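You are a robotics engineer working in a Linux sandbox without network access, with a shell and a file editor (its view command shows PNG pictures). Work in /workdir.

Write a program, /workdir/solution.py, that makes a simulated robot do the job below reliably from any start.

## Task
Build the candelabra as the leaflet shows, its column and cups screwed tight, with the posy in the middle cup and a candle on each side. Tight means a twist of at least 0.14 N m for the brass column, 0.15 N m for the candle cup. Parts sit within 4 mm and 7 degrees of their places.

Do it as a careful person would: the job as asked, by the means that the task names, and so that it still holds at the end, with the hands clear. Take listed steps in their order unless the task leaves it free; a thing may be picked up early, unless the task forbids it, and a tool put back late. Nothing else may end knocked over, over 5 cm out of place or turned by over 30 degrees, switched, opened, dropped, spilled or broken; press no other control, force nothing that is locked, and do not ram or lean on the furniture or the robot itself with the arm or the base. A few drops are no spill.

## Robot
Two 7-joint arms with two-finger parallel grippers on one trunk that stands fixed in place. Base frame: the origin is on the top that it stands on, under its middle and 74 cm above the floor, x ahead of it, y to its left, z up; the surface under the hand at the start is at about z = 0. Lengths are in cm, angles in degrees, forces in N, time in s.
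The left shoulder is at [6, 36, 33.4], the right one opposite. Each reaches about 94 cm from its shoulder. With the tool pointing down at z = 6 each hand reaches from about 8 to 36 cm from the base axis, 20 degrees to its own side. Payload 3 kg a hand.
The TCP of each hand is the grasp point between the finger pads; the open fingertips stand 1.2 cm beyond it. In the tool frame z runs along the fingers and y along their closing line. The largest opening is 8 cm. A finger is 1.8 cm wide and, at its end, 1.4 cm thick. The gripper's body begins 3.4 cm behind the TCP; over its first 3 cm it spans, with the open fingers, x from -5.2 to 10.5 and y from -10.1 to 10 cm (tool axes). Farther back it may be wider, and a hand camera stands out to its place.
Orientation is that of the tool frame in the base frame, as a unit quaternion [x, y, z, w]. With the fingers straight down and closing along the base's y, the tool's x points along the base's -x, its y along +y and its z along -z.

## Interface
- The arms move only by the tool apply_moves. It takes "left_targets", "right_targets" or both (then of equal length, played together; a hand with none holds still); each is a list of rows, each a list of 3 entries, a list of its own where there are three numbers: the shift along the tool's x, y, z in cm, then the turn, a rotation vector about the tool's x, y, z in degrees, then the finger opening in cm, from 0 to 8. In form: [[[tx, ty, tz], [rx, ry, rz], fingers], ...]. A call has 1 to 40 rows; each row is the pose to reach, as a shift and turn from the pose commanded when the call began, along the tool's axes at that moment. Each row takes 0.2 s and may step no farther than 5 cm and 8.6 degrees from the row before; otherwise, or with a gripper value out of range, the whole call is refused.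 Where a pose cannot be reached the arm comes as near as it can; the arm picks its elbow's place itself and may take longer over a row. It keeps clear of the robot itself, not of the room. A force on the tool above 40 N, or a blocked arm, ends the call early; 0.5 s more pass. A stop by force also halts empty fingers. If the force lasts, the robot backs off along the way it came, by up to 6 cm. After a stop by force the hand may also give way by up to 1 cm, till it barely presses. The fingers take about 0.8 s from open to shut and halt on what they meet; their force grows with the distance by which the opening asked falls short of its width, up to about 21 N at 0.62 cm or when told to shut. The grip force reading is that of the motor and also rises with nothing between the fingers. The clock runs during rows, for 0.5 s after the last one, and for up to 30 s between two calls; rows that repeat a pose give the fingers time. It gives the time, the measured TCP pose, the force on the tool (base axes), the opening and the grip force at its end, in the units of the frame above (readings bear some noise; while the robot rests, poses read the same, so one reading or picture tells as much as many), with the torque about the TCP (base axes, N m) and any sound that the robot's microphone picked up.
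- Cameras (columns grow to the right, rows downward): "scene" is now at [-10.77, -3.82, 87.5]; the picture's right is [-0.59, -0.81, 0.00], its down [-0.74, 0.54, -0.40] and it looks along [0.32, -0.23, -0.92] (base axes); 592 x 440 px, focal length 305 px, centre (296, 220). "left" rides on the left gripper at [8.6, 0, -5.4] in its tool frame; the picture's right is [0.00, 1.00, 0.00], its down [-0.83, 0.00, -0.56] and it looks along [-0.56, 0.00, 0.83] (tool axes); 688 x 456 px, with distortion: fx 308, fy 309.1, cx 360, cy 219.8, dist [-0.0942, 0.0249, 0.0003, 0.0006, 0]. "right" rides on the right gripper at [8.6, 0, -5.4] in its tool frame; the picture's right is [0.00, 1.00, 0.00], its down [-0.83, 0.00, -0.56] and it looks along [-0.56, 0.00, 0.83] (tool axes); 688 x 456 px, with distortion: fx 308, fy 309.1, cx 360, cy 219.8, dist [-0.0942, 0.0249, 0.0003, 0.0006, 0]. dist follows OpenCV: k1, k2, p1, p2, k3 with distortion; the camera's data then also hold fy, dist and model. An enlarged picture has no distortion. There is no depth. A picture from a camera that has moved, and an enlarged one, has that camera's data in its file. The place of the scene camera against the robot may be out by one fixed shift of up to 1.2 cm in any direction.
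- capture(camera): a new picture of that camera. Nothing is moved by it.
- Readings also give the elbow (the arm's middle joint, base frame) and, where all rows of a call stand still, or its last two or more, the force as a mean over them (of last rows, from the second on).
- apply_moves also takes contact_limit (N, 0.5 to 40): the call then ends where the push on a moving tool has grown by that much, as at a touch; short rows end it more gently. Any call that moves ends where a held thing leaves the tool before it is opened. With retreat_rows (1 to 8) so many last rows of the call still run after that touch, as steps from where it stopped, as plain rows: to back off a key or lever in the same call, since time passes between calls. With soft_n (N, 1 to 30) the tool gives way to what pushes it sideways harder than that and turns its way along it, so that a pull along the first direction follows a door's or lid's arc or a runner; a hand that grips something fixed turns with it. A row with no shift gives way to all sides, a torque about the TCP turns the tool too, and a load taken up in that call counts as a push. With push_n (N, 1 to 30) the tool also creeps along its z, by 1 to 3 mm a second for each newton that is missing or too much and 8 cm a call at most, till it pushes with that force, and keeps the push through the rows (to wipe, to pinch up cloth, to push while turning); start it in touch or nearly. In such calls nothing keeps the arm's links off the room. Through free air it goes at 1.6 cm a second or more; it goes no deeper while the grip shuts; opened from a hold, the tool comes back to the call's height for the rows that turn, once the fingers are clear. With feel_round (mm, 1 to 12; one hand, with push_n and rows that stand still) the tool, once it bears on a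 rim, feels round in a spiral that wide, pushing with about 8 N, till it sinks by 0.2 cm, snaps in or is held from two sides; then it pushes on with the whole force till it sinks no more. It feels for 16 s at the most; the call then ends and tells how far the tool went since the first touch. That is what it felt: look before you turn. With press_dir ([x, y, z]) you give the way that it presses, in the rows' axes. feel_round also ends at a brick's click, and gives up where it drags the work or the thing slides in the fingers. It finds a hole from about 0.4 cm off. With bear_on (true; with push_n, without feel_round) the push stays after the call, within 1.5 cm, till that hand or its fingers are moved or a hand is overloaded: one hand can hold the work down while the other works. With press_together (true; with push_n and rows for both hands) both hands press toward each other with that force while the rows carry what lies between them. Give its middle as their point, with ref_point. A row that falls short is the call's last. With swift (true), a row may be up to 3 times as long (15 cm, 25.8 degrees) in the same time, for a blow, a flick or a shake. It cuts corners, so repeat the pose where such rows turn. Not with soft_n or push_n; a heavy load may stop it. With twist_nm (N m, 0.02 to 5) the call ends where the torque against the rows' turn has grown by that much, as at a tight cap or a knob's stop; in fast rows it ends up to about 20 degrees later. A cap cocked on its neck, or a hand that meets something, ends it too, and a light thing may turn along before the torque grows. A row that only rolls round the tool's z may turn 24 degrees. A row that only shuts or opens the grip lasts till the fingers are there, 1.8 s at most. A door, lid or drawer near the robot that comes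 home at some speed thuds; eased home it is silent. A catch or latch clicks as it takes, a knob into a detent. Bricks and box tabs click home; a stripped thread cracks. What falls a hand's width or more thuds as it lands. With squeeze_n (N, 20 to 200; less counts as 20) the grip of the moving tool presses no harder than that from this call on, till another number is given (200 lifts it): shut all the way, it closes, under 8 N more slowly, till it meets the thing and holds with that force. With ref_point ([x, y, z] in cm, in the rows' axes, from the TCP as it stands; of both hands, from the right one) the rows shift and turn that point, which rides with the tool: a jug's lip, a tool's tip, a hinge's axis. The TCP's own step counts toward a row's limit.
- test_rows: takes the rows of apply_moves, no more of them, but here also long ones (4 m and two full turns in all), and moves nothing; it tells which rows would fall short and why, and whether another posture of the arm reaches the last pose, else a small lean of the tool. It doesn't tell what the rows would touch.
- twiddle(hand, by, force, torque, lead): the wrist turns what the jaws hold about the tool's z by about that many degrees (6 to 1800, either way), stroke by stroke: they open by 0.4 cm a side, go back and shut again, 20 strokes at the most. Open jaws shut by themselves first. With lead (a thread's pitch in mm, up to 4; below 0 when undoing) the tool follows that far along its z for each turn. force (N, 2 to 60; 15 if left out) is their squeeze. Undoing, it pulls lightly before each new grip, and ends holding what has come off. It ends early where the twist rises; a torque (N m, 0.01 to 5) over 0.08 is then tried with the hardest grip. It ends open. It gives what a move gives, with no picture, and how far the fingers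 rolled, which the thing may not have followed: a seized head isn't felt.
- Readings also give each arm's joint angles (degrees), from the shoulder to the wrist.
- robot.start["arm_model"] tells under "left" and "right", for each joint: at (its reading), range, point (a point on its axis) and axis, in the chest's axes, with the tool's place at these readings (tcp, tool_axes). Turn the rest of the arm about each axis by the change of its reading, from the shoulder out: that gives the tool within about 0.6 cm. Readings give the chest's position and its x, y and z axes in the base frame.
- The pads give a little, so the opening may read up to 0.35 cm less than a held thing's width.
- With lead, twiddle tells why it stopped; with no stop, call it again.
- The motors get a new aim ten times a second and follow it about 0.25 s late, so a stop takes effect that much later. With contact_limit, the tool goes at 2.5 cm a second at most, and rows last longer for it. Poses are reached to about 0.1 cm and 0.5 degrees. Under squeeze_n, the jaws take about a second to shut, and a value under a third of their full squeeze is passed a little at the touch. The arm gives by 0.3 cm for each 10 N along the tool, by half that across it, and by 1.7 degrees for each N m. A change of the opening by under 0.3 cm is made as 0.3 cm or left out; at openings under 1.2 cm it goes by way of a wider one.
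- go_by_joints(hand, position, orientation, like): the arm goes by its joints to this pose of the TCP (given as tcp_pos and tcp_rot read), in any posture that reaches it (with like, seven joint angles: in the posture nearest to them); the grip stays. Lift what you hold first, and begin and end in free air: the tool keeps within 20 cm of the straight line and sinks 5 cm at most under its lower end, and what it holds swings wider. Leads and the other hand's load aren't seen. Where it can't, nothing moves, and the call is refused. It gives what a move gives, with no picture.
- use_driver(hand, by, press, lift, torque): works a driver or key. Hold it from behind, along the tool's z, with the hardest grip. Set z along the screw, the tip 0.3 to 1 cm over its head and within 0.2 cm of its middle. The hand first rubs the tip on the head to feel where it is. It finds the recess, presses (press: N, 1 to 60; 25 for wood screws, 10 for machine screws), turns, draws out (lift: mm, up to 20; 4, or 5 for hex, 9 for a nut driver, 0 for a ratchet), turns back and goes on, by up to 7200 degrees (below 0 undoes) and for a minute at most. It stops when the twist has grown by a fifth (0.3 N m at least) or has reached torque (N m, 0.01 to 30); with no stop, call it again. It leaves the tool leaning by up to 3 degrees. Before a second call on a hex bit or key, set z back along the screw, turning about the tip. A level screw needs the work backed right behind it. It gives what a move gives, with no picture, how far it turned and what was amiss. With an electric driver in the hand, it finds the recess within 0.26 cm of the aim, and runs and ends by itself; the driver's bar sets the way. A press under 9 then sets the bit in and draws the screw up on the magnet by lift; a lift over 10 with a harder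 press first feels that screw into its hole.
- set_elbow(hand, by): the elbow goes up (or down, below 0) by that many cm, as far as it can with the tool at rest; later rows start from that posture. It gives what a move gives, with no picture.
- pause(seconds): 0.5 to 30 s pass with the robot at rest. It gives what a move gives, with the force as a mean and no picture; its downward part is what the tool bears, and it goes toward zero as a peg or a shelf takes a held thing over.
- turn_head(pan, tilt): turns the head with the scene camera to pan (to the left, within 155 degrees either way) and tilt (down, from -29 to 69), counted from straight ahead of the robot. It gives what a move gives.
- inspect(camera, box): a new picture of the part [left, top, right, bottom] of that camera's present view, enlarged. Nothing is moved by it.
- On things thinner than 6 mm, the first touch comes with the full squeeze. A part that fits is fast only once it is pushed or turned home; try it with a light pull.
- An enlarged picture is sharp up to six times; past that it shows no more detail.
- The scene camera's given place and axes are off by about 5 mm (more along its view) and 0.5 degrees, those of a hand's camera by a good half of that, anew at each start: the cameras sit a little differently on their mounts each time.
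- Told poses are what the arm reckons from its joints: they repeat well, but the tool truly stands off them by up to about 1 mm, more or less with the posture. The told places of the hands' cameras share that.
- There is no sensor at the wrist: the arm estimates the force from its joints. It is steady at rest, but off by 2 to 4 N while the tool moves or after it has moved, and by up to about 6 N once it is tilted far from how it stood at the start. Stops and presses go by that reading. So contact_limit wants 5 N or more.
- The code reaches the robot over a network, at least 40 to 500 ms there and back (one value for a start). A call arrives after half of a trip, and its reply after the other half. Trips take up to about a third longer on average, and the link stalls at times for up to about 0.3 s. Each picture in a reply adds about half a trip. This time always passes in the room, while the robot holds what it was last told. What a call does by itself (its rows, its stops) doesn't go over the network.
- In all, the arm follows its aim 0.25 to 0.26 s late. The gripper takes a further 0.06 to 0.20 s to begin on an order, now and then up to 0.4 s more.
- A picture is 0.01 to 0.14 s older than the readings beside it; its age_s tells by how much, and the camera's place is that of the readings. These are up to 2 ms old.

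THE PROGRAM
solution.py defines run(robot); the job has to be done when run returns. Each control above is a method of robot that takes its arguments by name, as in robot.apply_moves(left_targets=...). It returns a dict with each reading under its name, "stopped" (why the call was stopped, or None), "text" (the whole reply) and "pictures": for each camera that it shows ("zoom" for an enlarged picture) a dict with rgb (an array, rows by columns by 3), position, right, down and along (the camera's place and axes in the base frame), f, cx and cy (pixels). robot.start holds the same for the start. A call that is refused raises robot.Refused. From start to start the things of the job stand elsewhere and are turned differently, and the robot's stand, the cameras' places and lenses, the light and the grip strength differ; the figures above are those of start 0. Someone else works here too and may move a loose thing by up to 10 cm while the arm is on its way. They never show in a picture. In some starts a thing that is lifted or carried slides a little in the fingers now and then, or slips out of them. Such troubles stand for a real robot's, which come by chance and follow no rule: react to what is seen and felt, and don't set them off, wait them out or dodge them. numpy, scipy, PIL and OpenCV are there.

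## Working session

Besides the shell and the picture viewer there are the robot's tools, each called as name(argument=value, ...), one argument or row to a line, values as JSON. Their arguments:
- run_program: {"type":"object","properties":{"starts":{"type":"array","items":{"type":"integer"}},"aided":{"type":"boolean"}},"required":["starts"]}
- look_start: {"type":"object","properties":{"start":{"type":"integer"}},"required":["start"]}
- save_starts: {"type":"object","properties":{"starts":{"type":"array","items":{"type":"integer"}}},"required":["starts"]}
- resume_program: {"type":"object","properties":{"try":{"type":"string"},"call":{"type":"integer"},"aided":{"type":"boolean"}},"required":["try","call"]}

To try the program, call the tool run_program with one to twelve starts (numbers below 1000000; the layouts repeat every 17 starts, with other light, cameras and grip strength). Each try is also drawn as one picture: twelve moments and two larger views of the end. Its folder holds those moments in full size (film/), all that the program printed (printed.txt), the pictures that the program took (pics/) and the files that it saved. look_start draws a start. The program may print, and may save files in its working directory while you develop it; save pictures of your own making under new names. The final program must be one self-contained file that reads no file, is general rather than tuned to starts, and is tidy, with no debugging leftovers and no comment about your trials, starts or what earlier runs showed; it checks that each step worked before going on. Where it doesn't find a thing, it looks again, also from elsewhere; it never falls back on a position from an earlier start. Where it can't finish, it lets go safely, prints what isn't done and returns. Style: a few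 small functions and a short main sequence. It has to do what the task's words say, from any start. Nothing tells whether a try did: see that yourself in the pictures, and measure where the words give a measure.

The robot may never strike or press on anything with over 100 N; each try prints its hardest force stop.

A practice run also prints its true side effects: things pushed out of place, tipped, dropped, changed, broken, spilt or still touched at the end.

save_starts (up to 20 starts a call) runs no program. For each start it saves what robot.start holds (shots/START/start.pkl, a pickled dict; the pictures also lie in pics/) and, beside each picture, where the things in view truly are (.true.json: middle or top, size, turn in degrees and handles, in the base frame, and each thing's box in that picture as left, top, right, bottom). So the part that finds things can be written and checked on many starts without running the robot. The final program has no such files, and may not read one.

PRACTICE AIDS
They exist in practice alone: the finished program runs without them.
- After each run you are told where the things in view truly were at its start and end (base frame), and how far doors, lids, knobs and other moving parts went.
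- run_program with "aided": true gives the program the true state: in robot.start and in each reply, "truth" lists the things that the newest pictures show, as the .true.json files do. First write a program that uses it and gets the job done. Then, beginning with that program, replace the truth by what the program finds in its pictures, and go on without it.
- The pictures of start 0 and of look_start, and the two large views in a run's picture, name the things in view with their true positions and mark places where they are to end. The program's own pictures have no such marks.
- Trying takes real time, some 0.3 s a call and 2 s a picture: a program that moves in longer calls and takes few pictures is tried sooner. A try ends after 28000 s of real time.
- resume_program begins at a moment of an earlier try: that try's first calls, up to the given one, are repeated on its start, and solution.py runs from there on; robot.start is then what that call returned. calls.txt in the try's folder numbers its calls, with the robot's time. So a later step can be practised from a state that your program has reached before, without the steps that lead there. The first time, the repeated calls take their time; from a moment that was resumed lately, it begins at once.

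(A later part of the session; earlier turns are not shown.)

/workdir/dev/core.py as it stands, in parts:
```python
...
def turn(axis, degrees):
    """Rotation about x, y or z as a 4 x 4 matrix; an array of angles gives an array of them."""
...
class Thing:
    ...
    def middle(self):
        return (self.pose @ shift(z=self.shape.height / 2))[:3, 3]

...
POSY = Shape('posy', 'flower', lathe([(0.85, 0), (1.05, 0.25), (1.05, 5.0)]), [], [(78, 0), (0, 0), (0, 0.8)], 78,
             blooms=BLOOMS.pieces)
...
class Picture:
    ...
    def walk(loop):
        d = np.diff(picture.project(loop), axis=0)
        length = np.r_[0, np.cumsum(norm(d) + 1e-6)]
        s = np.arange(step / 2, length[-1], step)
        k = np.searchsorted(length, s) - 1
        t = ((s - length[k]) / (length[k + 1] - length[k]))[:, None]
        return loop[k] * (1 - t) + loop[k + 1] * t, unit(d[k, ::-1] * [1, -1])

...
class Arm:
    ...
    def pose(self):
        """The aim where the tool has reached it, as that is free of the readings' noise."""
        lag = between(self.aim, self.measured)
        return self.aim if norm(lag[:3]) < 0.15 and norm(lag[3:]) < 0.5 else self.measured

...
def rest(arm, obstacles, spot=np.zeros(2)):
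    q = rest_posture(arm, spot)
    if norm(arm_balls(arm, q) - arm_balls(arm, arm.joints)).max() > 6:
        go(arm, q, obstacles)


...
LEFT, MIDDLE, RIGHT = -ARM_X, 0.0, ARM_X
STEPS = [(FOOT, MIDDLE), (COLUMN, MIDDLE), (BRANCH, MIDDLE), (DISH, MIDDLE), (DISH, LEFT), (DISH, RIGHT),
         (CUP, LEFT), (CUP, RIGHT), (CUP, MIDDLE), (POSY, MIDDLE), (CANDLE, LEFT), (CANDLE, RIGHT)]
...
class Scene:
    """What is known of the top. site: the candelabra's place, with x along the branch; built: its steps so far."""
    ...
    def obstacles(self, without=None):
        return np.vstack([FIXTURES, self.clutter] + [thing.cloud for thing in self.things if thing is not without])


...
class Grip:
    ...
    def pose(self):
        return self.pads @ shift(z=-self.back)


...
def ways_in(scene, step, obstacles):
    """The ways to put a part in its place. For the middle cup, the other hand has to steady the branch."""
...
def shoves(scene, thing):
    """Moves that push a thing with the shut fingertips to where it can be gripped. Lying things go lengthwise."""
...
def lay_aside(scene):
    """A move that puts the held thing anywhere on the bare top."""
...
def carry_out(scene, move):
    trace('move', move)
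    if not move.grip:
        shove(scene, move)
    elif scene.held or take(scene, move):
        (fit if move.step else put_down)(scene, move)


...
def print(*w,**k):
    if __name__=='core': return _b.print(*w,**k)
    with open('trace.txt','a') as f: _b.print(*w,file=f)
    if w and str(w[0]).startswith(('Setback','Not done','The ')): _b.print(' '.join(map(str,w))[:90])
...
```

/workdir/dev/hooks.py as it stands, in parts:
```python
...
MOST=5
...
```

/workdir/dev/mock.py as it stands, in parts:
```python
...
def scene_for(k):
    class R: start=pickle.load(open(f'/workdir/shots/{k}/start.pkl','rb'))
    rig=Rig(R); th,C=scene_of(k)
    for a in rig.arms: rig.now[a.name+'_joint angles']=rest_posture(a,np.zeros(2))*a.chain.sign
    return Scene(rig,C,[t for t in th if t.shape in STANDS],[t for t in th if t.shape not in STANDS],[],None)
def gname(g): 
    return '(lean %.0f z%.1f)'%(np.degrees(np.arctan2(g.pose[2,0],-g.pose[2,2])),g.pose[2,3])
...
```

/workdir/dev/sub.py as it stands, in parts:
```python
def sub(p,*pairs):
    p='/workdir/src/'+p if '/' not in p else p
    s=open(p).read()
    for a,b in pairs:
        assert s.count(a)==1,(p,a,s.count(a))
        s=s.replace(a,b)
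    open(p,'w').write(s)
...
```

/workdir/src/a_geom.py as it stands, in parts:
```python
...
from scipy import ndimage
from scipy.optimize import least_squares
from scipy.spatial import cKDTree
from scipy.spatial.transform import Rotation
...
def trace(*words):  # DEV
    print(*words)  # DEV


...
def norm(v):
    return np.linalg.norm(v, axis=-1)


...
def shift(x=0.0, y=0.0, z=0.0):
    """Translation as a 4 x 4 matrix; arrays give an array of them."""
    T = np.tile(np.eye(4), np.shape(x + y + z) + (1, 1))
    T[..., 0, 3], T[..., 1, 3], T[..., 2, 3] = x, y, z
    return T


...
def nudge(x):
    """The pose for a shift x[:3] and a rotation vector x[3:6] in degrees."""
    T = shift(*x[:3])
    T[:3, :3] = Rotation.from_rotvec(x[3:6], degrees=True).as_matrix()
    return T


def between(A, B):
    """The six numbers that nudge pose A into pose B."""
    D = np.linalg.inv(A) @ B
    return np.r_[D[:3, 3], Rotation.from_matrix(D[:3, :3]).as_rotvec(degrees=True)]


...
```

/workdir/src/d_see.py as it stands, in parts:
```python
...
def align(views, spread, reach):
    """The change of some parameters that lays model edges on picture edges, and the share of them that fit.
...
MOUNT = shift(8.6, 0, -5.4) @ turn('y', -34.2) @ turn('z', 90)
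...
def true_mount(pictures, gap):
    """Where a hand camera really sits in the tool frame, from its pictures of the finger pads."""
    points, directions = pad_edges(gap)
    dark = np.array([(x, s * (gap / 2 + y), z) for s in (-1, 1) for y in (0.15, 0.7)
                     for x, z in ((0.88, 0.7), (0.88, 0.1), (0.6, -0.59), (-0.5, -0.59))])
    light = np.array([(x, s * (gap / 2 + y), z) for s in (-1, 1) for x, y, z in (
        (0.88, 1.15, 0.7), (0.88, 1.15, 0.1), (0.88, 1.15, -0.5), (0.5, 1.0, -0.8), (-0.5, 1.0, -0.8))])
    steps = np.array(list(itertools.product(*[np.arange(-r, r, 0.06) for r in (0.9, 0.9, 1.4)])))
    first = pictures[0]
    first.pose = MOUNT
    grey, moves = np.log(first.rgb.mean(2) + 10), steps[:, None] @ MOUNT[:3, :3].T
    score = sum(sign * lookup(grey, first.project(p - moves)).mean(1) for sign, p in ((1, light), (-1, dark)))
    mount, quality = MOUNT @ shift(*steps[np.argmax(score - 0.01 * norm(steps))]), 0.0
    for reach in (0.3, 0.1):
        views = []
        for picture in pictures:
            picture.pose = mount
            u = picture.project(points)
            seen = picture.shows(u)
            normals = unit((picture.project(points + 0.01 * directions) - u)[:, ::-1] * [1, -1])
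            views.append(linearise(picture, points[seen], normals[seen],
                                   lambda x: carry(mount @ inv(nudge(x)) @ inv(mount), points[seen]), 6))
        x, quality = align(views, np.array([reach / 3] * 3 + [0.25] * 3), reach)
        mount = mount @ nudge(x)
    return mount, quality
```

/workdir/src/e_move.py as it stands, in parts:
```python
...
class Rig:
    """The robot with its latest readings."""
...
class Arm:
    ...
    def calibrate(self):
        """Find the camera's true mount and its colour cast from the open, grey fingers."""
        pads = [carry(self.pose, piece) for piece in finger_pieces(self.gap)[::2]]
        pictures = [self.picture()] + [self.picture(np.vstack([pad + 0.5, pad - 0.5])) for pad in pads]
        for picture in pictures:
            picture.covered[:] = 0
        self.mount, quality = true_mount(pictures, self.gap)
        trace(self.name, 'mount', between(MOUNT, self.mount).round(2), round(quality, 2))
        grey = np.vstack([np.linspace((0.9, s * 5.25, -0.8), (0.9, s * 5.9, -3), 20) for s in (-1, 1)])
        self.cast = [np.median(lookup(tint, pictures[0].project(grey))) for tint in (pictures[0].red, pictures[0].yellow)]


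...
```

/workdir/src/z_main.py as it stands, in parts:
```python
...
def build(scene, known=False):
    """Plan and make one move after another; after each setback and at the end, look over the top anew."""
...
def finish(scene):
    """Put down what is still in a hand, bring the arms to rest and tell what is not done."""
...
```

```bash
cd /workdir && cat src/k_work.py src/z_main.py
```

```text
# ---------------------------------------------------------------- handling the parts

SUPPORTS = {COLUMN: FOOT, BRANCH: COLUMN, DISH: SEAT_TOP, CUP: DISH, CANDLE: CUP, POSY: CUP}
TIPS = {COLUMN: BOSS, CUP: STUD}  # what a screwed part is aimed at
RUNS = {COLUMN: 0.53, CUP: 0.4}  # how far their threads run
TURNS = {COLUMN: 1335, CUP: 1350}  # how many degrees they run freely after the first stroke
NIP = 20
PRESSES = {COLUMN: 0.35, CUP: 0.03}  # pressed down, the foot holds still against the column's twist


def around(thing, margin):
    return np.vstack([thing.cloud + margin, thing.cloud - margin])


def play_of(thing, wider):
    """How far a part of the candelabra may be out: the branch is loose in the column, and so is all that it bears."""
    return [0.3 * wider] * 2 + ([0.3, 2, 2, 0] if thing.middle[2] > LEVELS[BRANCH] else [0.15, 0.3, 0.3, 0])


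def sight(arm, thing):
    """The pose of a part of the candelabra from a close picture, or else from a wider one."""
    for wider in (1, 2.5):
        picture = arm.picture(around(thing, 1.2 * wider))
        pose, quality = search(thing.shape, thing.pose, [picture], play_of(thing, wider))
        share = colour_share(Thing(thing.shape, pose), [picture])
        trace('sight', thing.shape, thing.pose, pose, quality, share, [picture])
        if quality > 0.35 and share > 0.4:
            return pose
    raise Failed(f'the {thing.shape.name} is not in its place')


def travel(scene, arm, q):
    """Bring the arm to the posture, once the other one has made room; it may have to make room for that first."""
    obstacles, spot = scene.obstacles(), arm.chain.frames(q)[2][:3, 3]
    try:
        rest(arm.other, obstacles, spot)
    except Failed:
        rest(arm, obstacles)
        rest(arm.other, obstacles, spot)
    go(arm, q, obstacles)


def ease_to(arm, pose):
    """Go gently to the pose; tells whether the tool got there. As the force is only estimated, it tries twice."""
    for _ in range(2):
        arm.line(pose, pace=0.5, contact_limit=9)
        if arm.is_at(pose, 0.3):
            return True
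        trace('eased', between(arm.measured, pose), arm.reading('wrist_force'), arm.rig.now['stopped'])
    return False


def look_again(arm, thing):
    """The pose of a loose thing, from close by. It may stand on another level, or lie the other way round."""
    picture, dip = arm.picture(around(thing, 1.5)), 1.5 * (thing.shape is POSY)
    levels = [0.0] + [z for z in (-0.8, 0.8) if thing.shape in (DISH, CUP) and thing.cloud[:, 2].min() + z > -0.3]
    fits = [search(thing.shape, shift(z=z) @ pose, [picture], [0.3, 0.3, 0.06, dip, dip, 3])
            for z in levels for pose in either_way(thing)]
    pose, quality = max(fits, key=lambda fit: fit[1] + 0.05 * (fit is fits[0]))
    share = colour_share(Thing(thing.shape, pose), [picture])
    trace('look', thing.shape, thing.pose, pose, quality, share, [picture])
    if quality > 0.35 and share > 0.5:
        return pose
    if thing.shape is POSY and colour_share(Thing(BLOOMS, thing.pose), [picture]) > 0.7:
        return thing.pose
    raise Failed(f'the {thing.shape.name} is not where it was seen')


def take(scene, move):
    """Take the move's thing; tells whether it lay near enough to where the plan had it."""
    arm, thing, plan = move.arm, move.thing, move.take
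    travel(scene, arm, plan.joints[2])
    arm.grip(plan.opening)
    before, thing.close = thing.pose, False
    thing.pose, thing.close = look_again(arm, thing), True
    poses = thing.pose @ inv(before) @ plan.poses
    if norm(between(plan.poses[0], poses[0])[3:]) > 15 or Space(arm, scene.obstacles()).hand_ease(poses).min() < 0:
        return False
    arm.line(poses[2])
    if ease_to(arm, poses[0]):
        arm.grip(0, squeeze_n=200)
    trace('gap', arm.gap, move.grip.width)
    if not -0.8 < arm.gap - move.grip.width < 0.5:
        arm.grip(plan.opening)
        arm.line(poses[2])
        raise Failed(f'the {thing.shape.name} could not be gripped')
    arm.load, scene.held = Thing(thing.shape, inv(move.grip.pose)), move
    scene.loose.remove(thing)
    if arm.line(poses[3], pace=0.7):
        raise Failed(f'the {thing.shape.name} could not be lifted')
    return True


def shove(scene, move):
    """Push the move's thing along the top."""
    arm, thing, plan = move.arm, move.thing, move.take
    travel(scene, arm, plan.joints[3])
    before, thing.pose = thing.middle, look_again(arm, thing)
    end, start, _, above = shift(*thing.middle - before) @ plan.poses
    arm.grip(0)
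    if ease_to(arm, start):
        arm.line(end, pace=0.25, contact_limit=10)
        thing.pose = move.outcome.pose
        arm.line(start, pace=1.0)
    arm.line(above)
    arm.grip(4)
    scene.misses = ()


def see_load(arm):
    """Measure how the load sits in the fingers. The farther it seems to have slid, the better that has to show."""
    held, spread = Thing(arm.load.shape, arm.pose @ arm.load.pose), [0.25, 0.02, 0.25, 0.5, 3, 0.5]
    slides = [0, -0.8, -1.6, -2.4, 0.8] if held.shape in (COLUMN, CANDLE, POSY) else [0]
    picture = arm.picture(np.vstack([around(held, 1.0), held.cloud - max(slides) * 3 * UP]), past_load=False)
    if arm.gap < 0.8:
        raise Failed(f'the {held.shape.name} was lost')
    fits = [(refine if slide else search)(held.shape, held.pose @ shift(z=slide), [picture], spread, arm.pose)
            for slide in slides]
    slid = [norm(Thing(held.shape, pose).middle - held.middle) for pose, _ in fits]
    best = np.argmax([quality - 0.02 * far for (_, quality), far in zip(fits, slid)])
    trace('load', held.shape, held.pose, *fits[best], arm.gap, [picture])
    if fits[best][1] > 0.4 + 0.22 * min(slid[best], 1.2):
        arm.load.pose = inv(arm.pose) @ fits[best][0]


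def best_view(scene, arm, pose, thing):
    """The tool's pose, near the given one, from which the thing shows best past the fingers and their load."""
    steps = lattice(np.arange(-8, 9, 4.0), np.arange(-8, 9, 4.0))
    poses, space = shift(*steps.T) @ pose, Space(arm, scene.obstacles(), margin=0.3)
    q, miss = arm.chain.follow(np.tile(arm.joints, (len(poses), 1)), poses)
    view = arm.view(arm.lens, pose, arm.load)
    top = thing.cloud[thing.cloud[:, 2] > thing.cloud[:, 2].max() - 2]
    shown = view.shows(view.project(top - np.insert(steps, 2, 0, axis=1)[:, None]), 25).mean(1)
    halfway = space.hand_ease(shift(*steps.T / 2) @ pose)
    free = (np.minimum(space.ease(q), halfway) >= 1) & (miss < 0.1) | (norm(steps) == 0)
    return poses[np.argmax(np.where(free, shown.clip(0, 0.7) - 0.02 * norm(steps), -1))]


def hover(arm, place):
    """The tool's pose that has the load over the place."""
    return shift(z=RISE + ENTRIES[arm.load.shape]) @ place @ inv(arm.load.pose)


def find_place(scene, move):
    """Look, with the part in hand, at what it goes on; gives the pose that the part is to have there."""
    arm, (shape, x) = move.arm, move.step
    place = move.leave.poses[0] @ inv(move.grip.pose)
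    if shape is FOOT:
        return place
    support = scene.place((SUPPORTS[shape], x))
    for wider in (1, 2.5, 1):
        pictures = []
        for roll in sorted({ROLLS.get(shape, 0), -ROLLS.get(shape, 0)}):
            arm.line(best_view(scene, arm, hover(arm, place @ turn('z', roll)), support))
            pictures.append(arm.picture(around(support, 1.4 * wider)))
        pose, quality = search(support.shape, support.pose, pictures, play_of(support, wider))
        trace('support', support.shape, support.pose, pose, quality, 0, pictures)
        if quality > 0.58 and wider == 1:
            break
        if quality > 0.45 and wider > 1:
            support.pose = pose
    if quality < 0.42:
        raise Failed(f'the {support.shape.name} is not where it was seen')
    if shape in TIPS:
        before = pose  # DEV
        pose, quality = refine(TIPS[shape], pose, pictures, [0.07, 0.07, 0.04, 0, 0, 0], reach=0.25)
        trace('tip', (pose - before)[:3, 3], quality)
    top = (pose @ shift(z=TIPS.get(shape, support.shape).height))[:3, 3]
    scene.note(x, top)
    return shift(*top - ENTRIES[shape] * UP - place[:3, 3]) @ place


def lower(arm, place, entry, level):
    """Lower the load to a little under the level above its place; gives how far short of the level it stopped."""
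    goal = shift(z=level) @ place @ inv(arm.load.pose)
    clear = entry - level + 0.5
    arm.line(shift(z=max(clear, arm.pose[2, 3] - goal[2, 3] - 1)) @ goal, pace=1.5)
    arm.line(shift(z=clear) @ goal, pace=1.0)
    for _ in range(2):
        arm.line(shift(z=-0.15 if level else -0.3 - 0.2 * entry) @ goal, pace=0.1, contact_limit=6)
        short = arm.measured[2, 3] - goal[2, 3]
        trace('lowered', short, arm.reading('wrist_force'), arm.rig.now['stopped'])
        if short < 0.1:
            break
    return short


def feel_in(arm, place):
    """Feel round for the hole and push the load home; gives how high above the place it ends."""
    arm.play([np.zeros(6)] * 2, push_n=9, feel_round=4, press_dir=(-arm.aim[2, :3]).tolist())
    trace('felt', (arm.measured @ arm.load.pose - place)[:3, 3], arm.rig.now['stopped'])
    return (arm.measured @ arm.load.pose - place)[2, 3]


def slip_on(arm, place):
    """Put the load over its stud or into its socket; tells whether it went home."""
    entry = ENTRIES[arm.load.shape]
    short = lower(arm, place, entry, 0.0)
    if short > 0.35 and entry >= PEG:
        short = feel_in(arm, place)
    return short < 0.35


def start_thread(arm, place):
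    """Set the load on its stud with a first stroke; tells whether the stud is in it."""
    shape, shares = arm.load.shape, np.linspace(0, 1, 13)[1:]
    run, roll = RUNS[shape], ROLLS[shape]
    if lower(arm, place @ turn('z', roll), ENTRIES[shape], run) > 0.6:
        return False
    arm.through([shift(z=-0.06 * t) @ about(place, -2 * roll * t) @ arm.aim for t in shares])
    seat = shift(z=LEVELS[shape] - LEVELS[SUPPORTS[shape]])
    try:
        home = sight(arm, Thing(SUPPORTS[shape], place @ inv(seat))) @ seat
    except Failed:
        home = place
    offset = (inv(home) @ arm.pose @ arm.load.pose)[:3, 3]
    trace('on stud', offset, (arm.pose @ arm.load.pose - place)[:3, 3])
    if offset[2] < (run + ENTRIES[shape]) / 2 + 0.03 and norm(offset[:2]) < 0.35:
        return True
    arm.through([about(place, 2 * roll * t) @ arm.aim for t in shares])
    return False


def stroke(arm, grip, part, degrees, **options):
    """Grip the part, turn it clockwise and let go; gives how far it turned and the twist that it took."""
    start = part.pose @ grip.pose
    back = between(arm.aim, start)
    roll = back * [0, 0, 0, 0, 0, 1]
    arm.play([*np.linspace(0, roll, 2 + int(abs(back[5]) / 23.5))[1:], (roll + back) / 2, back])
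    arm.grip(0, squeeze_n=28)
    shares = (0.1, 0.3, 0.55, 0.8, 0.95, 1)
    arm.play([(0, 0, PRESSES[part.shape] * min(5 * t, 1), 0, 0, degrees * t) for t in shares], **options)
    turned, wound = between(start, arm.measured)[5], arm.reading('ft_torque')[2]
    force = arm.reading('wrist_force')  # DEV
    arm.grip(grip.width + 0.8)
    trace('stroke', round(turned, 1), 'twist', wound - arm.reading('ft_torque')[2], 'F', force - arm.reading('wrist_force'),
          part.pose[:3, 3], round(part.tilt, 1), 'spring', between(start, arm.measured)[5] - turned, 'abs', wound)
    return turned, wound - arm.reading('ft_torque')[2]


def screw(scene, arm, grip, part):
    """Run the part down in long strokes and nip it up in short ones; tells whether it got tight.

    The squeeze is such that the fingers slip at a twist somewhat over the one asked. Single readings of the twist are
    noisy, so they are summed. In the nips the fingers close across the branch, which keeps it from swinging away.
    """
    roll, run, total, felt = ROLLS[part.shape], TURNS[part.shape], 0.0, 0.0
    across = (bearing((inv(part.pose) @ scene.site)[:3, 0]) + roll + 90) % 180 - 90 - roll
    nip = turn('z', np.clip(across + NIP / 2, NIP - 2 * roll, 0))
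    for _ in range(42):
        if run - total < NIP or felt > 0.12:
            turned, twist = stroke(arm, grip, Thing(part.shape, part.pose @ nip), NIP)
        else:
            turned, twist = stroke(arm, grip, part, min(2 * roll, run - total))
        total, felt = total + turned, max(felt + twist - 0.07, 0)
        if felt > 0.4 and total > 0.8 * run:
            return True
        part.pose = sight(arm, part)
    return False


def release(scene, arm, opening):
    arm.grip(opening)
    arm.load = scene.held = None


def let_go(scene, arm, opening):
    """Open the fingers and draw them back."""
    release(scene, arm, opening)
    arm.line(arm.aim @ shift(z=-HOVER), pace=1.5)


def put_down(scene, move):
    """Put the load on the bare top."""
    arm, shape = move.arm, move.thing.shape
    travel(scene, arm, move.leave.joints[3])
    see_load(arm)
    if lower(arm, shift(z=-0.3) @ move.leave.poses[0] @ inv(move.grip.pose), 0.0, 0.0) > 0.8:
        arm.line(move.leave.poses[3])
        raise Failed(f'the {shape.name} could not be put down')
    let_go(scene, arm, move.leave.opening)
    scene.loose.append(move.outcome)


def steady(scene, arm, cup, plan):
    """Put the fingers loosely round an outer cup, so that the branch can't turn."""
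    travel(scene, arm, plan.joints[2])
    arm.grip(plan.opening)
    seen = Thing(CUP, sight(arm, Thing(SCONCE, cup.pose))).middle
    poses = shift(*seen - cup.middle) @ plan.poses
    scene.note(carry(inv(scene.site), seen[None])[0, 0], seen)
    arm.line(poses[2])
    if not ease_to(arm, poses[0]):
        arm.line(poses[2])
        raise Failed('the branch could not be steadied')
    arm.grip(3.15)


def set_on(scene, move):
    """Bring the load to its place, in up to three attempts; gives the place."""
    arm, shape = move.arm, move.step[0]
    see_load(arm)
    for _ in range(3):
        place = find_place(scene, move)
        see_load(arm)
        if (start_thread if shape in RUNS else slip_on)(arm, place):
            return place
        arm.line(shift(z=ENTRIES[shape] + 1) @ arm.aim, pace=0.5)
        arm.line(hover(arm, place))
    raise Failed(f'the {shape.name} does not go into its place')


def fit(scene, move):
    """Make the load a part of the candelabra."""
    arm, step = move.arm, move.step
    if move.leave.steadying:
        steady(scene, arm.other, *move.leave.steadying)
        go(arm, move.leave.joints[3], scene.obstacles())
    else:
        travel(scene, arm, move.leave.joints[3])
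    part = Thing(step[0], set_on(scene, move))
    if part.shape in RUNS:
        release(scene, arm, move.grip.width + 0.8)
        part.pose = shift(z=RUNS[part.shape] / 2) @ part.pose @ turn('z', ROLLS[part.shape])
        part.pose = sight(arm, part)
        scene.slack += (step,)
    scene.built = [*scene.built, step]
    if part.shape in RUNS and screw(scene, arm, move.grip, part):
        scene.slack = scene.slack[:-1]
    let_go(scene, arm, move.leave.opening)
    seen = sight(arm, part)
    if part.shape not in (CANDLE, POSY):
        scene.note(step[1], seen[:3, 3])
    if move.leave.steadying:
        rest(arm, scene.obstacles())
        let_go(scene, arm.other, move.leave.opening)


def carry_out(scene, move):
    trace('move', move)
    if not move.grip:
        shove(scene, move)
    elif scene.held or take(scene, move):
        (fit if move.step else put_down)(scene, move)


# ---------------------------------------------------------------- the job

def wake(rig):
    """Raise the hands, calibrate their cameras and bring the arms to rest."""
    for arm in rig.arms:
        arm.line(shift(z=max(42 - arm.aim[2, 3], 0)) @ arm.aim)
        arm.calibrate()
    for arm in sorted(rig.arms, key=lambda arm: arm.side * arm.aim[1, 3]):
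        rest(arm, UNSEEN)


def withdraw(scene):
    """Forget a load that is no longer in the fingers, and bring both arms to rest."""
    for arm in sorted(scene.rig.arms, key=lambda arm: arm.aim[2, 3]):
        if arm.load:
            arm.grip(0)
        if arm.load and arm.gap < 0.8:
            arm.load = scene.held = None
        if not arm.load:
            arm.grip(max(arm.gap, 4))
        if scene.clutter is not None:
            rest(arm, scene.obstacles())


def take_stock(scene, setbacks):
    """Look over the top. As long as nothing is built on the foot, its site is chosen anew if it has moved."""
    before = scene.site
    withdraw(scene)
    survey(scene, 50 - 3 * (setbacks % 3))
    if len(scene.built) == 1 and norm(before[:3, 3] - scene.site[:3, 3]) > 2:
        scene.loose, scene.built = [*scene.loose, scene.place(STEPS[0])], []
    if not scene.built and not (scene.held and scene.held.thing.shape is FOOT):
        choose_site(scene)


def build(scene, known=False):
    """Plan and make one move after another; after each setback and at the end, look over the top anew."""
    setbacks = 0
    for _ in range(45):
        move, built = None, len(scene.built)
        try:
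            if not known or not scene.due:
                take_stock(scene, setbacks)
            if not scene.due:
                return
            known = True
            checkpoint(scene)  # DEV
            move = next_move(scene)
            carry_out(scene, move)
        except Failed as why:
            print('Setback:', why)
            setbacks, known = setbacks + 1, False
            scene.misses += (move,) if move else ()
        if len(scene.built) > built:
            scene.misses = ()
        if setbacks > MOST:
            return


def finish(scene):
    """Put down what is still in a hand, bring the arms to rest and tell what is not done."""
    try:
        if scene.held and scene.held.arm.gap > 0.8:
            carry_out(scene, lay_aside(scene))
        withdraw(scene)
    except Failed as why:
        print('The hands could not be cleared:', why)
    faults = [f'a {shape.name} is not in place' for shape, _ in scene.due]
    faults += [f'a {shape.name} was not felt to get tight' for shape, _ in scene.slack]
    print('Not done: ' + '; '.join(faults) if faults else 'The candelabra is built.')


def run(robot):
    scene = Scene(Rig(robot))
    wake(scene.rig)
    build(scene)
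    finish(scene)
```

```bash
cd /workdir && cat dev/hooks.py dev/dry.py; (OMP_NUM_THREADS=1 OPENBLAS_NUM_THREADS=1 ./build; nohup dev/two "14 -v" "7 -v" > /tmp/dry_a.txt 2>&1 &)
```

```text
# development hooks; pasted after the sources in dev/core.py
import pickle as _pk, time as _time
np.set_printoptions(precision=2,suppress=True,linewidth=170)
MOST=5
import builtins as _b,os as _os
def print(*w,**k):
    if __name__=='core': return _b.print(*w,**k)
    with open('trace.txt','a') as f: _b.print(*w,file=f)
    if w and str(w[0]).startswith(('Setback','Not done','The ')): _b.print(' '.join(map(str,w))[:90])
_S=dict(t=0,n=0,rig=None,truth=None,cp=0)
def log_call(control,arguments,reply):
    _S['t']=reply.get('t',_S['t']); _S['n']+=1
    if __name__!='core':
        with open('calls.pkl','ab') as f: _pk.dump((control,{k:v for k,v in arguments.items() if 'targets' not in k},{k:v for k,v in reply.items() if k not in('pictures','truth','text')}),f)
    if reply.get('truth') is not None and control in('capture','inspect'): _S['truth']=reply['truth']
    for l in reply['text'].split('\n'):
        if 'sound' in l or 'heard' in l or 'short' in l: print('      >>',control,l[:200])
_N={'foot':'candelabra foot','branch':'candelabra branch','seat':'candelabra branch','dish':'drip dish','candle':'short dinner candle','posy':'taped posy','column':'brass column','cup':'candle cup'}
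def _draw(pic,shape,pose):
    im=pic.rgb[...,::-1].astype(np.uint8).copy(); im[pic.covered>0]=im[pic.covered>0]*.6
    p,n=edges_of(shape,pose,pic)
    for u in pic.project(p): cv2.circle(im,tuple(int(v) for v in u*16),20,(255,0,255),-1,cv2.LINE_AA,4)
    return im
def _g(g): return 'lean %.0f z%.1f'%(np.degrees(np.arctan2(g.pose[2,0],-g.pose[2,2])),g.pads[2,3])
def trace(*w):
    head='[%5.0f]'%_S['t']
    if len(w)==7 and isinstance(w[1],Shape):
        tag,shape,before,pose,q,extra,pics=w
        th=Thing(shape,pose); d=th.middle-Thing(shape,before).middle
        tr=[np.array(t['centre']) for t in _S['truth'] or [] if t['name']==_N.get(shape.name) and shape.name!='seat']
        e=min((th.middle-c for c in tr),key=norm) if tr else None
        name='f%04d_%s_%s.jpg'%(_S['t'],tag,shape.name)
        quiet=tag=='sight' and q>.5 and _S.get('last')=='stroke'
        if tag=='sight' and _S.get('last')=='stroke' and tr:
            t=min((t for t in _S['truth'] if t['name']==_N[shape.name]),key=lambda t:norm(th.middle-t['centre'])); print(head,'  yaw',t['yaw'],t['centre'],t['tilt'],'err',e)
        if quiet: return
        cv2.imwrite(name,np.hstack([_draw(p,shape,pose) for p in pics]))
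        print(head,' ',tag,shape.name,th.middle,'moved',d,'%.1fdeg'%angle(before[:3,2],pose[:3,2]),'q %.2f x %.2f'%(q,extra),'' if e is None else 'err %s'%e)
    elif w[0]=='move':
        _S['last']='move'; m=w[1]; print(head,'MOVE',m.thing.shape.name,m.thing.middle.round(1),m.arm.name,_g(m.grip) if m.grip else 'SHOVE','->',m.step[1] if m.step else '' if not m.grip else ('station',m.leave.poses[0][:3,3].round(1)),'cost %.1f'%m.cost,'cpu %.0f'%_time.process_time())
    else: _S['last']=w[0]; print(head,' ',*[round(float(x),2) if isinstance(x,float) else x for x in w])
_SH={s.name:s for s in KIT+STANDS}
def checkpoint(scene):
    if scene.clutter is None or scene.held: return
    f=lambda L:[(t.shape.name,t.pose) for t in L]
    _pk.dump(dict(t=_S['t'],clutter=scene.clutter,stands=f(scene.stands),loose=f(scene.loose),built=[STEPS.index(s) for s in scene.built],site=scene.site,
        arms=[(a.mount,a.cast,a.aim,a.opening,{k:v for k,v in a.lens.items()}) for a in scene.rig.arms]),open('state_%07.1f.pkl'%_S['t'],'wb'))
def restored(robot,path):
    d=_pk.load(open(path,'rb')); robot.start.setdefault('pictures',{})
    for n,a in zip(('left','right'),d['arms']): robot.start['pictures'].setdefault(n,a[4])
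    rig=Rig(robot)
    for a,s in zip(rig.arms,d['arms']): a.mount,a.cast,a.aim,a.opening,a.lens=s
    f=lambda L:[Thing(_SH[n],p) for n,p in L]
    return Scene(rig,d['clutter'],f(d['stands']),f(d['loose']),[STEPS[i] for i in d['built']],d['site'])
def dump_survey(pictures):
    _pk.dump([dict(rgb=cv2.imencode('.png',p.rgb.astype(np.uint8))[1],covered=np.packbits(p.covered>0),pose=p.pose,f=p.focal,c=p.middle,dist=p.dist,
        cast=(np.log(cv2.GaussianBlur(p.rgb,(0,0),.6)[0,0]+6)@[1,-1,0]-p.red[0,0],np.log(cv2.GaussianBlur(p.rgb,(0,0),.6)[0,0]+6)@[0,1,-1]-p.yellow[0,0])) for p in pictures],open('survey_%04d.pkl'%_S['t'],'wb'))
def load_survey(path):
    out=[]
    for d in _pk.load(open(path,'rb')):
        p=Picture(dict(rgb=cv2.imdecode(d['rgb'],1),f=d['f'][0],fy=d['f'][1],cx=d['c'][0],cy=d['c'][1],dist=d['dist']),d['pose'],d['cast'])
        p.covered=np.unpackbits(d['covered'])[:p.covered.size].reshape(p.covered.shape); out.append(p)
    return out
_trace=trace
def trace(*w):
    _trace(*[x.split(';')[0].replace('stopped in ','').replace('the force on the tool changed by as much as was asked','touch')[:140] if isinstance(x,str) else x for x in w])
Shape.__repr__=lambda s:s.name
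"kinematic rehearsal of the whole program on stored layouts: ./py dev/dry.py k... [-v]"
from mock import *
import core,collections
V='-v' in sys.argv
class Fake:
    class Refused(Exception): pass
    def __init__(s,sc): s.sc=sc; s.start=sc.rig.robot.start; s.t=0; s.n=collections.Counter(); s.worst=(9,); s.want=0; s.notes=[]
    def put(s,a,q,**k):
        T=a.chain.frames(q)[2]; s.n['calls']+=1
        return {a.name+'_joint angles':q*a.chain.sign,a.name+'_tcp_pos':T[:3,3],a.name+'_tcp_rot':Rotation.from_matrix(T[:3,:3]).as_quat(),'stopped':None,'text':'','t':s.t,**k}
    def watch(s,a,Q,what):
        sp=Space(a,s.sc.obstacles()); T=a.chain.frames(Q)[2]; k=slice(20,44) if what=='line' else slice(0,None)
        room=min(sp.room(carry(T,sp.balls[k,:3]),sp.balls[k,3]).min(),sp.room(a.chain.balls(Q)[:,6:],Chain.RADII[6:]).min())
        sp.room=lambda m,r:np.full(m.shape[:-1],50.); sp.balls,sp.need=sp.balls[:44],sp.need[:44]; body=sp.ease(Q).min()*1.2
        if room<-.1 or body<.4:
            import traceback; fs=[f.name for f in traceback.extract_stack()]; f=[n for n in fs if n not in('line','play','call','apply_moves','watch','through','grip','go_by_joints','swing')][-1]
            M=np.concatenate([carry(T,sp.balls[20:,:3]),a.chain.balls(Q)],1); d=sp.tree.query(M)[0]-np.r_[sp.balls[20:,3],Chain.RADII]; i=np.unravel_index(d.argmin(),d.shape)
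            if not any(n.startswith('%s %s '%(s.label,f)) for n in s.notes): s.notes.append('%s %s %s room %.1f body %.1f ball %d at %s'%(s.label,f,a.name[0],room,body,i[1]+20,sp.tree.data[sp.tree.query(M[i])[1]].round()))
    def go_by_joints(s,hand,position,orientation,like):
        a=s.sc.rig.arms[hand=='right']; q=np.array(like)*a.chain.sign; s.watch(a,np.linspace(a.joints,q,8),'swing'); s.t+=1.2+abs(q-a.joints).max()/50; s.n['swings']+=1
        return s.put(a,q)
    def apply_moves(s,left_targets=None,right_targets=None,**o):
        a=s.sc.rig.arms[left_targets is None]; q=a.joints; Q=[]; rows=left_targets or right_targets; last=np.zeros(6)
        assert len(rows)<=40
        for r in rows:
            x=np.r_[r[0],r[1]]; d=between(nudge(last),nudge(x)); last=x
            assert norm(d[:3])<=5 and (norm(d[3:])<=8.6 or norm(d[3:5])<.01 and abs(d[5])<=24),(d,s.label)
            q,m=a.chain.follow(q[None],(a.aim@nudge(x))[None]); q=q[0]; Q.append(q)
        if m[0]>.3: s.notes.append('%s miss %.1f'%(s.label,m[0]))
        s.t+=.6+.2*len(rows); s.watch(a,np.array(Q),'line')
        return s.put(a,q,**{a.name+'_finger_gap':rows[-1][2] or s.want})
core.trace=lambda *w:print("     ",*w,round(time.process_time()),flush=True) if V and w[0] in('site','   rehearsal:','astray') else None
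core.sight=core.look_again=lambda arm,thing:thing.pose
core.see_load=lambda arm:None
core.search=core.refine=lambda shape,pose,*a,**k:(pose,1.)
core.Arm.picture=lambda *a,**k:None
_stroke=core.stroke; _route=Space.route
def stroke(arm,grip,part,deg): _stroke(arm,grip,part,deg); return deg*(1 if deg==NIP else 5),.3*(deg==NIP)
core.stroke=stroke; core.checkpoint=lambda s:None
def rehearsal(k,sc=None):
    sc=sc or scene_for(k); R=sc.rig.robot=Fake(sc); t0=time.process_time(); out=[]; R.label=''
    def route(self,a,b,*k):
        t=time.process_time(); r=_route(self,a,b,*k); t=time.process_time()-t
        if t>2.5 or r is None and self.margin<.5: R.notes.append('%s route m%.1f %s %.0fs'%(R.label,self.margin,r and len(r),t))
        return r
    Space.route=route
    for a in sc.rig.arms: sc.rig.now.update(R.put(a,a.joints)); a.aim=a.measured
    try:
        if sc.site is None: choose_site(sc)
        out.append('site %s %.0f (%.0fs):'%(sc.site[:2,3].round(),bearing(sc.site[:,0]),time.process_time()-t0))
        for _ in range(30):
            if not sc.due: break
            m=next_move(sc); R.want=m.grip.width if m.grip else 0; R.label=m.thing.shape.name
            out.append('SHOVE' if not m.grip else '%s%s%s%s'%(m.thing.shape.name[:3],m.arm.name[0].upper(),gname(m.grip).split()[1],'' if m.step else '*')+'!'*(m.grip.back==.65))
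            carry_out(sc,m)
        R.label='end'; core.withdraw(sc)
    except Failed as why: out.append('FAILED: %s'%why)
    print(k,*out,'| t %.0f swings %d cpu %.0f'%(R.t,R.n['swings'],time.process_time()-t0),flush=True)
    if R.notes: print('     ','; '.join(list(dict.fromkeys(R.notes))[:7]),flush=True)
if __name__=='__main__':
    for k in [int(x) for x in sys.argv[1:] if x!='-v']: rehearsal(k)
```

```bash
cd /workdir && cat dev/sub.py && cat > dev/strip.py <<'EOF'
"src/*.py without the development lines -> /workdir/final.py"
import ast, glob, re, sys, builtins
text = ''.join(open(f).read() for f in sorted(glob.glob('/workdir/src/*.py')))
lines = text.split('\n')
drop = {i for i, l in enumerate(lines) if l.rstrip().endswith('# DEV')}
for node in ast.walk(ast.parse(text)):
    if isinstance(node, ast.Expr) and isinstance(node.value, ast.Call) and getattr(node.value.func, 'id', '') == 'trace':
        drop |= set(range(node.lineno - 1, node.end_lineno))
text = '\n'.join(l for i, l in enumerate(lines) if i not in drop)
tree = ast.parse(text)
lines = text.split('\n')
for node in ast.walk(tree):
    if isinstance(node, ast.ExceptHandler) and node.name and not any(isinstance(n, ast.Name) and n.id == node.name for n in ast.walk(node)):
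        lines[node.lineno - 1] = lines[node.lineno - 1].replace(' as ' + node.name, '')
text = re.sub(r'\n{4,}', '\n\n\n', '\n'.join(lines)).rstrip() + '\n'
open('/workdir/final.py', 'w').write(text)
tree = ast.parse(text)
# lint: unknown and unused names
stored, loaded = {}, set()
for n in ast.walk(tree):
    if isinstance(n, ast.Name):
        if isinstance(n.ctx, ast.Load): loaded.add(n.id)
        else: stored.setdefault(n.id, n.lineno)
    elif isinstance(n, (ast.FunctionDef, ast.ClassDef)): stored.setdefault(n.name, n.lineno)
    elif isinstance(n, ast.arg): stored.setdefault(n.arg, n.lineno)
    elif isinstance(n, ast.alias): stored.setdefault((n.asname or n.name).split('.')[0], n.lineno)
    elif isinstance(n, ast.ExceptHandler) and n.name: stored.setdefault(n.name, n.lineno)
    elif isinstance(n, ast.Attribute): loaded.add('.' + n.attr)
print('unknown:', sorted(n for n in loaded if n[0] != '.' and n not in stored and not hasattr(builtins, n)))
print('unused:', sorted(n for n in stored if n not in loaded and '.' + n not in loaded and not n.startswith('_')))
for f in ast.walk(tree):
    if isinstance(f, ast.FunctionDef):
        st = {n.id for n in ast.walk(f) if isinstance(n, ast.Name) and isinstance(n.ctx, ast.Store)} | {a.arg for a in f.args.args}
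        ld = {n.id for n in ast.walk(f) if isinstance(n, ast.Name) and isinstance(n.ctx, ast.Load)}
        if st - ld - {'_', 'self'}: print('  in', f.name, 'unused', st - ld - {'_', 'self'})
print(len(text.split('\n')), 'lines; longest', max(map(len, text.split('\n'))), '; DEV/trace left:', len(re.findall('DEV|trace', text)))
EOF
python3 dev/strip.py; cat /tmp/d1.txt /tmp/d2.txt
```

```text
def sub(p,*pairs):
    p='/workdir/src/'+p if '/' not in p else p
    s=open(p).read()
    for a,b in pairs:
        assert s.count(a)==1,(p,a,s.count(a))
        s=s.replace(a,b)
    open(p,'w').write(s)
def swap(p,name,new):
    "replace a top-level def"
    import re
    p='/workdir/src/'+p if '/' not in p else p; s=open(p).read()
    m=re.search(r'^def '+name+r'\(.*?(?=^\S|\Z)',s,re.S|re.M); assert m,name
    m=re.compile(r'^def '+name+r'\(.*?\n(?=\n\n\S|\Z)',re.S|re.M).search(s)
    open(p,'w').write(s[:m.start()]+new.strip('\n')+'\n'+s[m.end():] if new.strip() else s[:m.start()]+s[m.end()+2:])
unknown: ['MOST']
unused: ['least_squares']
  in calibrate unused {'quality'}
2014 lines; longest 126 ; DEV/trace left: 0
```

```bash
cd /workdir && cat > /tmp/e1.py <<'EOF'
from sub import *
sub('a_geom.py',("from scipy.optimize import least_squares\n",""))
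sub('e_move.py',("""        self.mount, quality = true_mount(pictures, self.gap)
        trace(self.name, 'mount', between(MOUNT, self.mount).round(2), round(quality, 2))
""","""        self.mount = true_mount(pictures, self.gap)
        trace(self.name, 'mount', between(MOUNT, self.mount).round(2))
"""))
sub('d_see.py',("""    mount, quality = MOUNT @ shift(*steps[np.argmax(score - 0.01 * norm(steps))]), 0.0
""","""    mount = MOUNT @ shift(*steps[np.argmax(score - 0.01 * norm(steps))])
"""),("""        x, quality = align(views, np.array([reach / 3] * 3 + [0.25] * 3), reach)
        mount = mount @ nudge(x)
    return mount, quality
""","""        mount = mount @ nudge(align(views, np.array([reach / 3] * 3 + [0.25] * 3), reach)[0])
    return mount
"""))
s=open('/workdir/src/z_main.py').read()
s=s.replace('''def wake(rig):
    """Raise the hands, calibrate their cameras and bring the arms to rest."""
    for arm in rig.arms:''','''MOST_SETBACKS = 9


def wake(scene):
    """Raise the hands, calibrate their cameras and bring the arms to rest."""
    for arm in scene.rig.arms:''').replace("for arm in sorted(rig.arms, key=lambda arm: arm.side","for arm in sorted(scene.rig.arms, key=lambda arm: arm.side")
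s=s.replace("def build(scene, known=False):","def build(scene):").replace("""    setbacks = 0
    for _ in range(45):""","""    setbacks, known = 0, False
    for _ in range(45):""").replace("except Failed as why:\n            print('Setback:', why)\n            setbacks","except (Failed, ValueError) as why:\n            print('Setback:', why)\n            trace_error(why)  # DEV\n            setbacks").replace("setbacks > MOST:","setbacks > MOST_SETBACKS:")
i=s.index('def finish(scene)')
s=s[:i]+'''def empty_hands(scene):
    """Put down what is still in a hand."""
    if scene.held and scene.held.arm.gap > 0.8:
        carry_out(scene, lay_aside(scene))


def report(scene):
    faults = [f'a {shape.name} is not in place' for shape, _ in scene.due]
    faults += [f'a {shape.name} was not felt to get tight' for shape, _ in scene.slack]
    print('Not done: ' + '; '.join(faults) if faults else 'The candelabra is built.')


def run(robot):
    scene = Scene(Rig(robot))
    for phase in (wake, build, empty_hands, withdraw):
        try:
            phase(scene)
        except Failed as why:
            print('Setback:', why)
    report(scene)
'''
open('/workdir/src/z_main.py','w').write(s)
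sub('/workdir/dev/hooks.py',("MOST=5\n","MOST_SETBACKS=6\ndef trace_error(why):\n    import traceback\n    if not isinstance(why,Failed): print(traceback.format_exc())\n"))
EOF
./py /tmp/e1.py; python3 dev/strip.py; sleep 200; cat /tmp/d1.txt /tmp/d2.txt | cut -c1-400
```

```text
unknown: []
unused: []
2017 lines; longest 126 ; DEV/trace left: 0
      site [26.5  4.5] 135  5.116079217328458 8 12 116
14 site [26.  4.] 135 (116s): fooR0 colR143*! colR-52* colR0 braR0 disR-15 disL-35 disR-25 cupL0 cupR0 cupL70* cupL0 posL62 canR-42 canR-42 | t 771 swings 196 cpu 233
      cup lower l room -0.2 body 8.0 ball 40 at [39. 27.  1.]; cup release l room -0.2 body 8.0 ball 40 at [39. 27.  1.]
         rehearsal: no way to bring a posy to its place 137
      site [24.2  0.3] 135 stays 2.912864557692366 7 11 137
         rehearsal: no way to bring a posy to its place 235
      site [24.2  0.3] 45 stays 3.021090629473511 7 11 235
```

```bash
cd /workdir && cat dev/mock.py dev/why.py; cat /tmp/tm.py; cat /tmp/d2.txt | cut -c1-400; ./py /tmp/tm.py 7
```

```text
from svs import *
import time,sys
def scene_for(k):
    class R: start=pickle.load(open(f'/workdir/shots/{k}/start.pkl','rb'))
    rig=Rig(R); th,C=scene_of(k)
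    for a in rig.arms: rig.now[a.name+'_joint angles']=rest_posture(a,np.zeros(2))*a.chain.sign
    return Scene(rig,C,[t for t in th if t.shape in STANDS],[t for t in th if t.shape not in STANDS],[],None)
def gname(g): 
    return '(lean %.0f z%.1f)'%(np.degrees(np.arctan2(g.pose[2,0],-g.pose[2,2])),g.pose[2,3])
import json,glob
from PIL import Image
from core import _draw as overlay
def pic_of(run,n,i):
    "picture n of a run, taken by arm i, with the calibrated mount"
    d=pickle.load(open(sorted(glob.glob(f'/workdir/runs/{run}/state_*'))[0],'rb')); f=glob.glob(f'/workdir/runs/{run}/pics/{n:03d}_*.json')[0]
    j=json.load(open(f)); j['rgb']=np.array(Image.open(f[:-4]+'png'))[...,:3]
    C=np.eye(4); C[:3,:3]=np.array([j['right'],j['down'],j['along']]).T; C[:3,3]=j['position']
    return Picture(j,C@inv(MOUNT)@d['arms'][i][0],d['arms'][i][1])
def state_of(run,t):
    f=min(glob.glob(f'/workdir/runs/{run}/state_*'),key=lambda f:abs(float(f.split('state_')[1][:-4])-t))
    k=int(run.split('start')[1])%17
    class R: start=pickle.load(open(f'/workdir/shots/{k}/start.pkl','rb'))
    sc=restored(R,f)
    for a in sc.rig.arms: sc.rig.now[a.name+'_joint angles']=rest_posture(a,np.zeros(2))*a.chain.sign
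    return sc
def crop(im,u,r,s):
    x,y=map(int,u); return cv2.resize(im[max(y-r,0):y+r,max(x-r,0):x+r],(2*r*s,2*r*s),interpolation=cv2.INTER_CUBIC)
from mock import *
def why(sc,th,top=3):
    shape=th.shape; obs=sc.obstacles(th)
    lab=np.concatenate([['clutter']*len(sc.clutter)]+[[t.shape.name]*len(t.cloud) for t in sc.things if t is not th]+[['own']*len(th.cloud)])
    allp=obs
    rise=2.8 if shape in (BRANCH,CANDLE) else 1
    for arm in sc.rig.arms:
        out=[]
        for g in GRIPS[shape]:
            tools=spun(th)@g.pose
            sp=sc.space(arm,th.pose[:3,3],allp,opening_for(g.width))
            path=np.stack([tools, tools @ shift(z=-HOVER / 2), tools @ shift(z=-HOVER), shift(z=rise) @ tools],1)
            m=carry(path,sp.balls[:,:3]); r=sp.balls[:,3]
            room=sp.room(m,r); body=gap_to(np.vstack([sp.robot,sp.base]),m,r)
            e=np.minimum(room/sp.need,body)
            idx,q=arm.chain.solve(tools,8.0)
            le=sp.link_ease(q) if len(q) else []
            for i in range(len(tools)):
                s,b=np.unravel_index(np.argmin(e[i]),e[i].shape)
                if body[i,s,b]<room[i,s,b]/sp.need[b]:
                    B=np.vstack([sp.robot,sp.base]); j=np.argmin(norm(B[:,:3]-m[i,s,b])-B[:,3]); what='robot%s'%B[j].round(0)
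                else:
                    d,j=sp.tree.query(m[i,s,b]); what='table' if m[i,s,b,2]<d else lab[j]+str(allp[j].round(1))
                l=max([le[k] for k in np.flatnonzero(idx==i)],default=-9)
                out.append((min(e[i].min(),l),e[i].min(),l,gname(g),i,s,sp.balls[b].round(1),round(float(min(room[i,s,b],body[i,s,b])),2),what,tools[i,:3,2].round(2)))
        out.sort(key=lambda o:-o[0])
        for o in out[:top]: print('  ',arm.name,'hand %.2f link %.2f'%o[1:3],*o[3:])
if __name__=='__main__':
    for a in sys.argv[1:]:
        k,n=a.split(':'); sc=scene_for(int(k))
        for th in sc.loose:
            if n in th.shape.name and not ways(sc,spun(th),GRIPS[th.shape],sc.obstacles(th),1):
                print(k,th.shape.name,th.middle.round(1),th.pose[:3,2].round(2)); why(sc,th,2)
from mock import *
ims=[]
for k in map(int,sys.argv[1:]):
    sc=scene_for(k); im=topmap(sc.things,np.vstack([sc.clutter,filled(MAST_FOOT)]),5)[:, 100:800].copy(); cv2.putText(im,str(k),(5,30),0,1,(255,255,255),2); ims.append(im)
cv2.imwrite('/tmp/m.png',np.vstack([np.hstack(ims[i:i+2]) for i in range(0,len(ims),2)]))
         rehearsal: no way to bring a posy to its place 137
      site [24.2  0.3] 135 stays 2.912864557692366 7 11 137
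         rehearsal: no way to bring a posy to its place 235
      site [24.2  0.3] 45 stays 3.021090629473511 7 11 235
```

View /tmp/m.png

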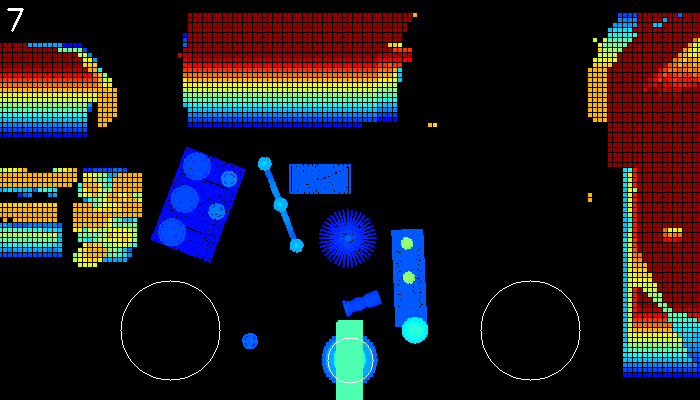

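```bash
cd /workdir && cat > /tmp/p7.py <<'EOF'
from mock import *
sc=scene_for(7)
print([(t.shape.name,t.middle.round(1),t.pose[:3,2].round(2)) for t in sc.loose])
sc.site=shift(24.2,.3)@turn('z',135); sc.built=STEPS[:9]; sc.loose=[t for t in sc.loose if t.shape in(POSY,)]
th=sc.loose[0]
for name,f in (('plain',plain_ways),('tight',tight_ways)):
    t=time.time(); w=f(sc,th); print(name,[(a.name,gname(g),round(p.cost,1)) for (a,g),p in w.items()],time.time()-t)
t=time.time(); print([(m.arm.name,m.cost) for m in shoves(sc,th)],time.time()-t)
there=ways_in(sc,(POSY,MIDDLE),sc.obstacles(th)); print([(a.name,gname(g),round(p.cost,1)) for (a,g),p in there.items()])
EOF
./py /tmp/p7.py; ls runs | tail -30 | tr '\n' ' '
```

```text
[('foot', array([24.2,  0.3,  1.7]), array([0., 0., 1.])), ('branch', array([31. , 13.8,  3.6]), array([0., 0., 1.])), ('dish', array([32.1, 32.9,  2.1]), array([0., 0., 1.])), ('dish', array([38.6, 30.5,  2.2]), array([0., 0., 1.])), ('dish', array([25.5, 35.5,  2.1]), array([0., 0., 1.])), ('column', array([11.3, -2.5,  1.4]), array([ 0.33, -0.94, -0.03])), ('cup', array([ 3.7, 19.9,  1.7]), array([0., 0., 1.])), ('cup', array([29.6, 26.6,  2.5]), array([0., 0., 1.])), ('cup', array([36.1, 24.1,  2.5]), array([0., 0., 1.])), ('candle', array([ 16.4, -11.9,   7.1]), array([0., 0., 1.])), ('candle', array([ 23.2, -11.5,   7.1]), array([0., 0., 1.])), ('posy', array([  5.8, -13.1,   4.7]), array([0., 0., 1.]))]
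plain [] 0.1440868377685547
tight [] 1.5426270961761475
[] 7.310077905654907
[('left', '(lean -62 z4.1)', np.float64(2.5)), ('left', '(lean -85 z3.9)', np.float64(2.7)), ('left', '(lean -75 z4.0)', np.float64(2.8)), ('left', '(lean 62 z4.1)', np.float64(2.3)), ('left', '(lean 85 z3.9)', np.float64(2.5)), ('left', '(lean 75 z4.0)', np.float64(2.6)), ('left', '(lean -95 z3.9)', np.float64(3.1)), ('left', '(lean 95 z3.9)', np.float64(2.8)), ('right', '(lean -85 z3.9)', np.float64(3.6)), ('right', '(lean -75 z4.0)', np.float64(3.1)), ('right', '(lean 75 z4.0)', np.float64(2.9)), ('right', '(lean -62 z4.1)', np.float64(2.4)), ('right', '(lean -95 z3.9)', np.float64(4.5)), ('right', '(lean 85 z3.9)', np.float64(3.4)), ('right', '(lean 95 z3.9)', np.float64(4.3)), ('right', '(lean 62 z4.1)', np.float64(2.3))]
034_start13 034_start7 035_start0 035_start12 035_start13 035_start3 035_start7 035_start9 036_start12 036_start13 036_start19 036_start2 036_start20 036_start22 036_start23 036_start25 036_start3 036_start6 036_start7 036_start9 037_start0 037_start1 037_start13 037_start14 037_start16 037_start2 037_start3 037_start4 037_start7 037_start9 
```

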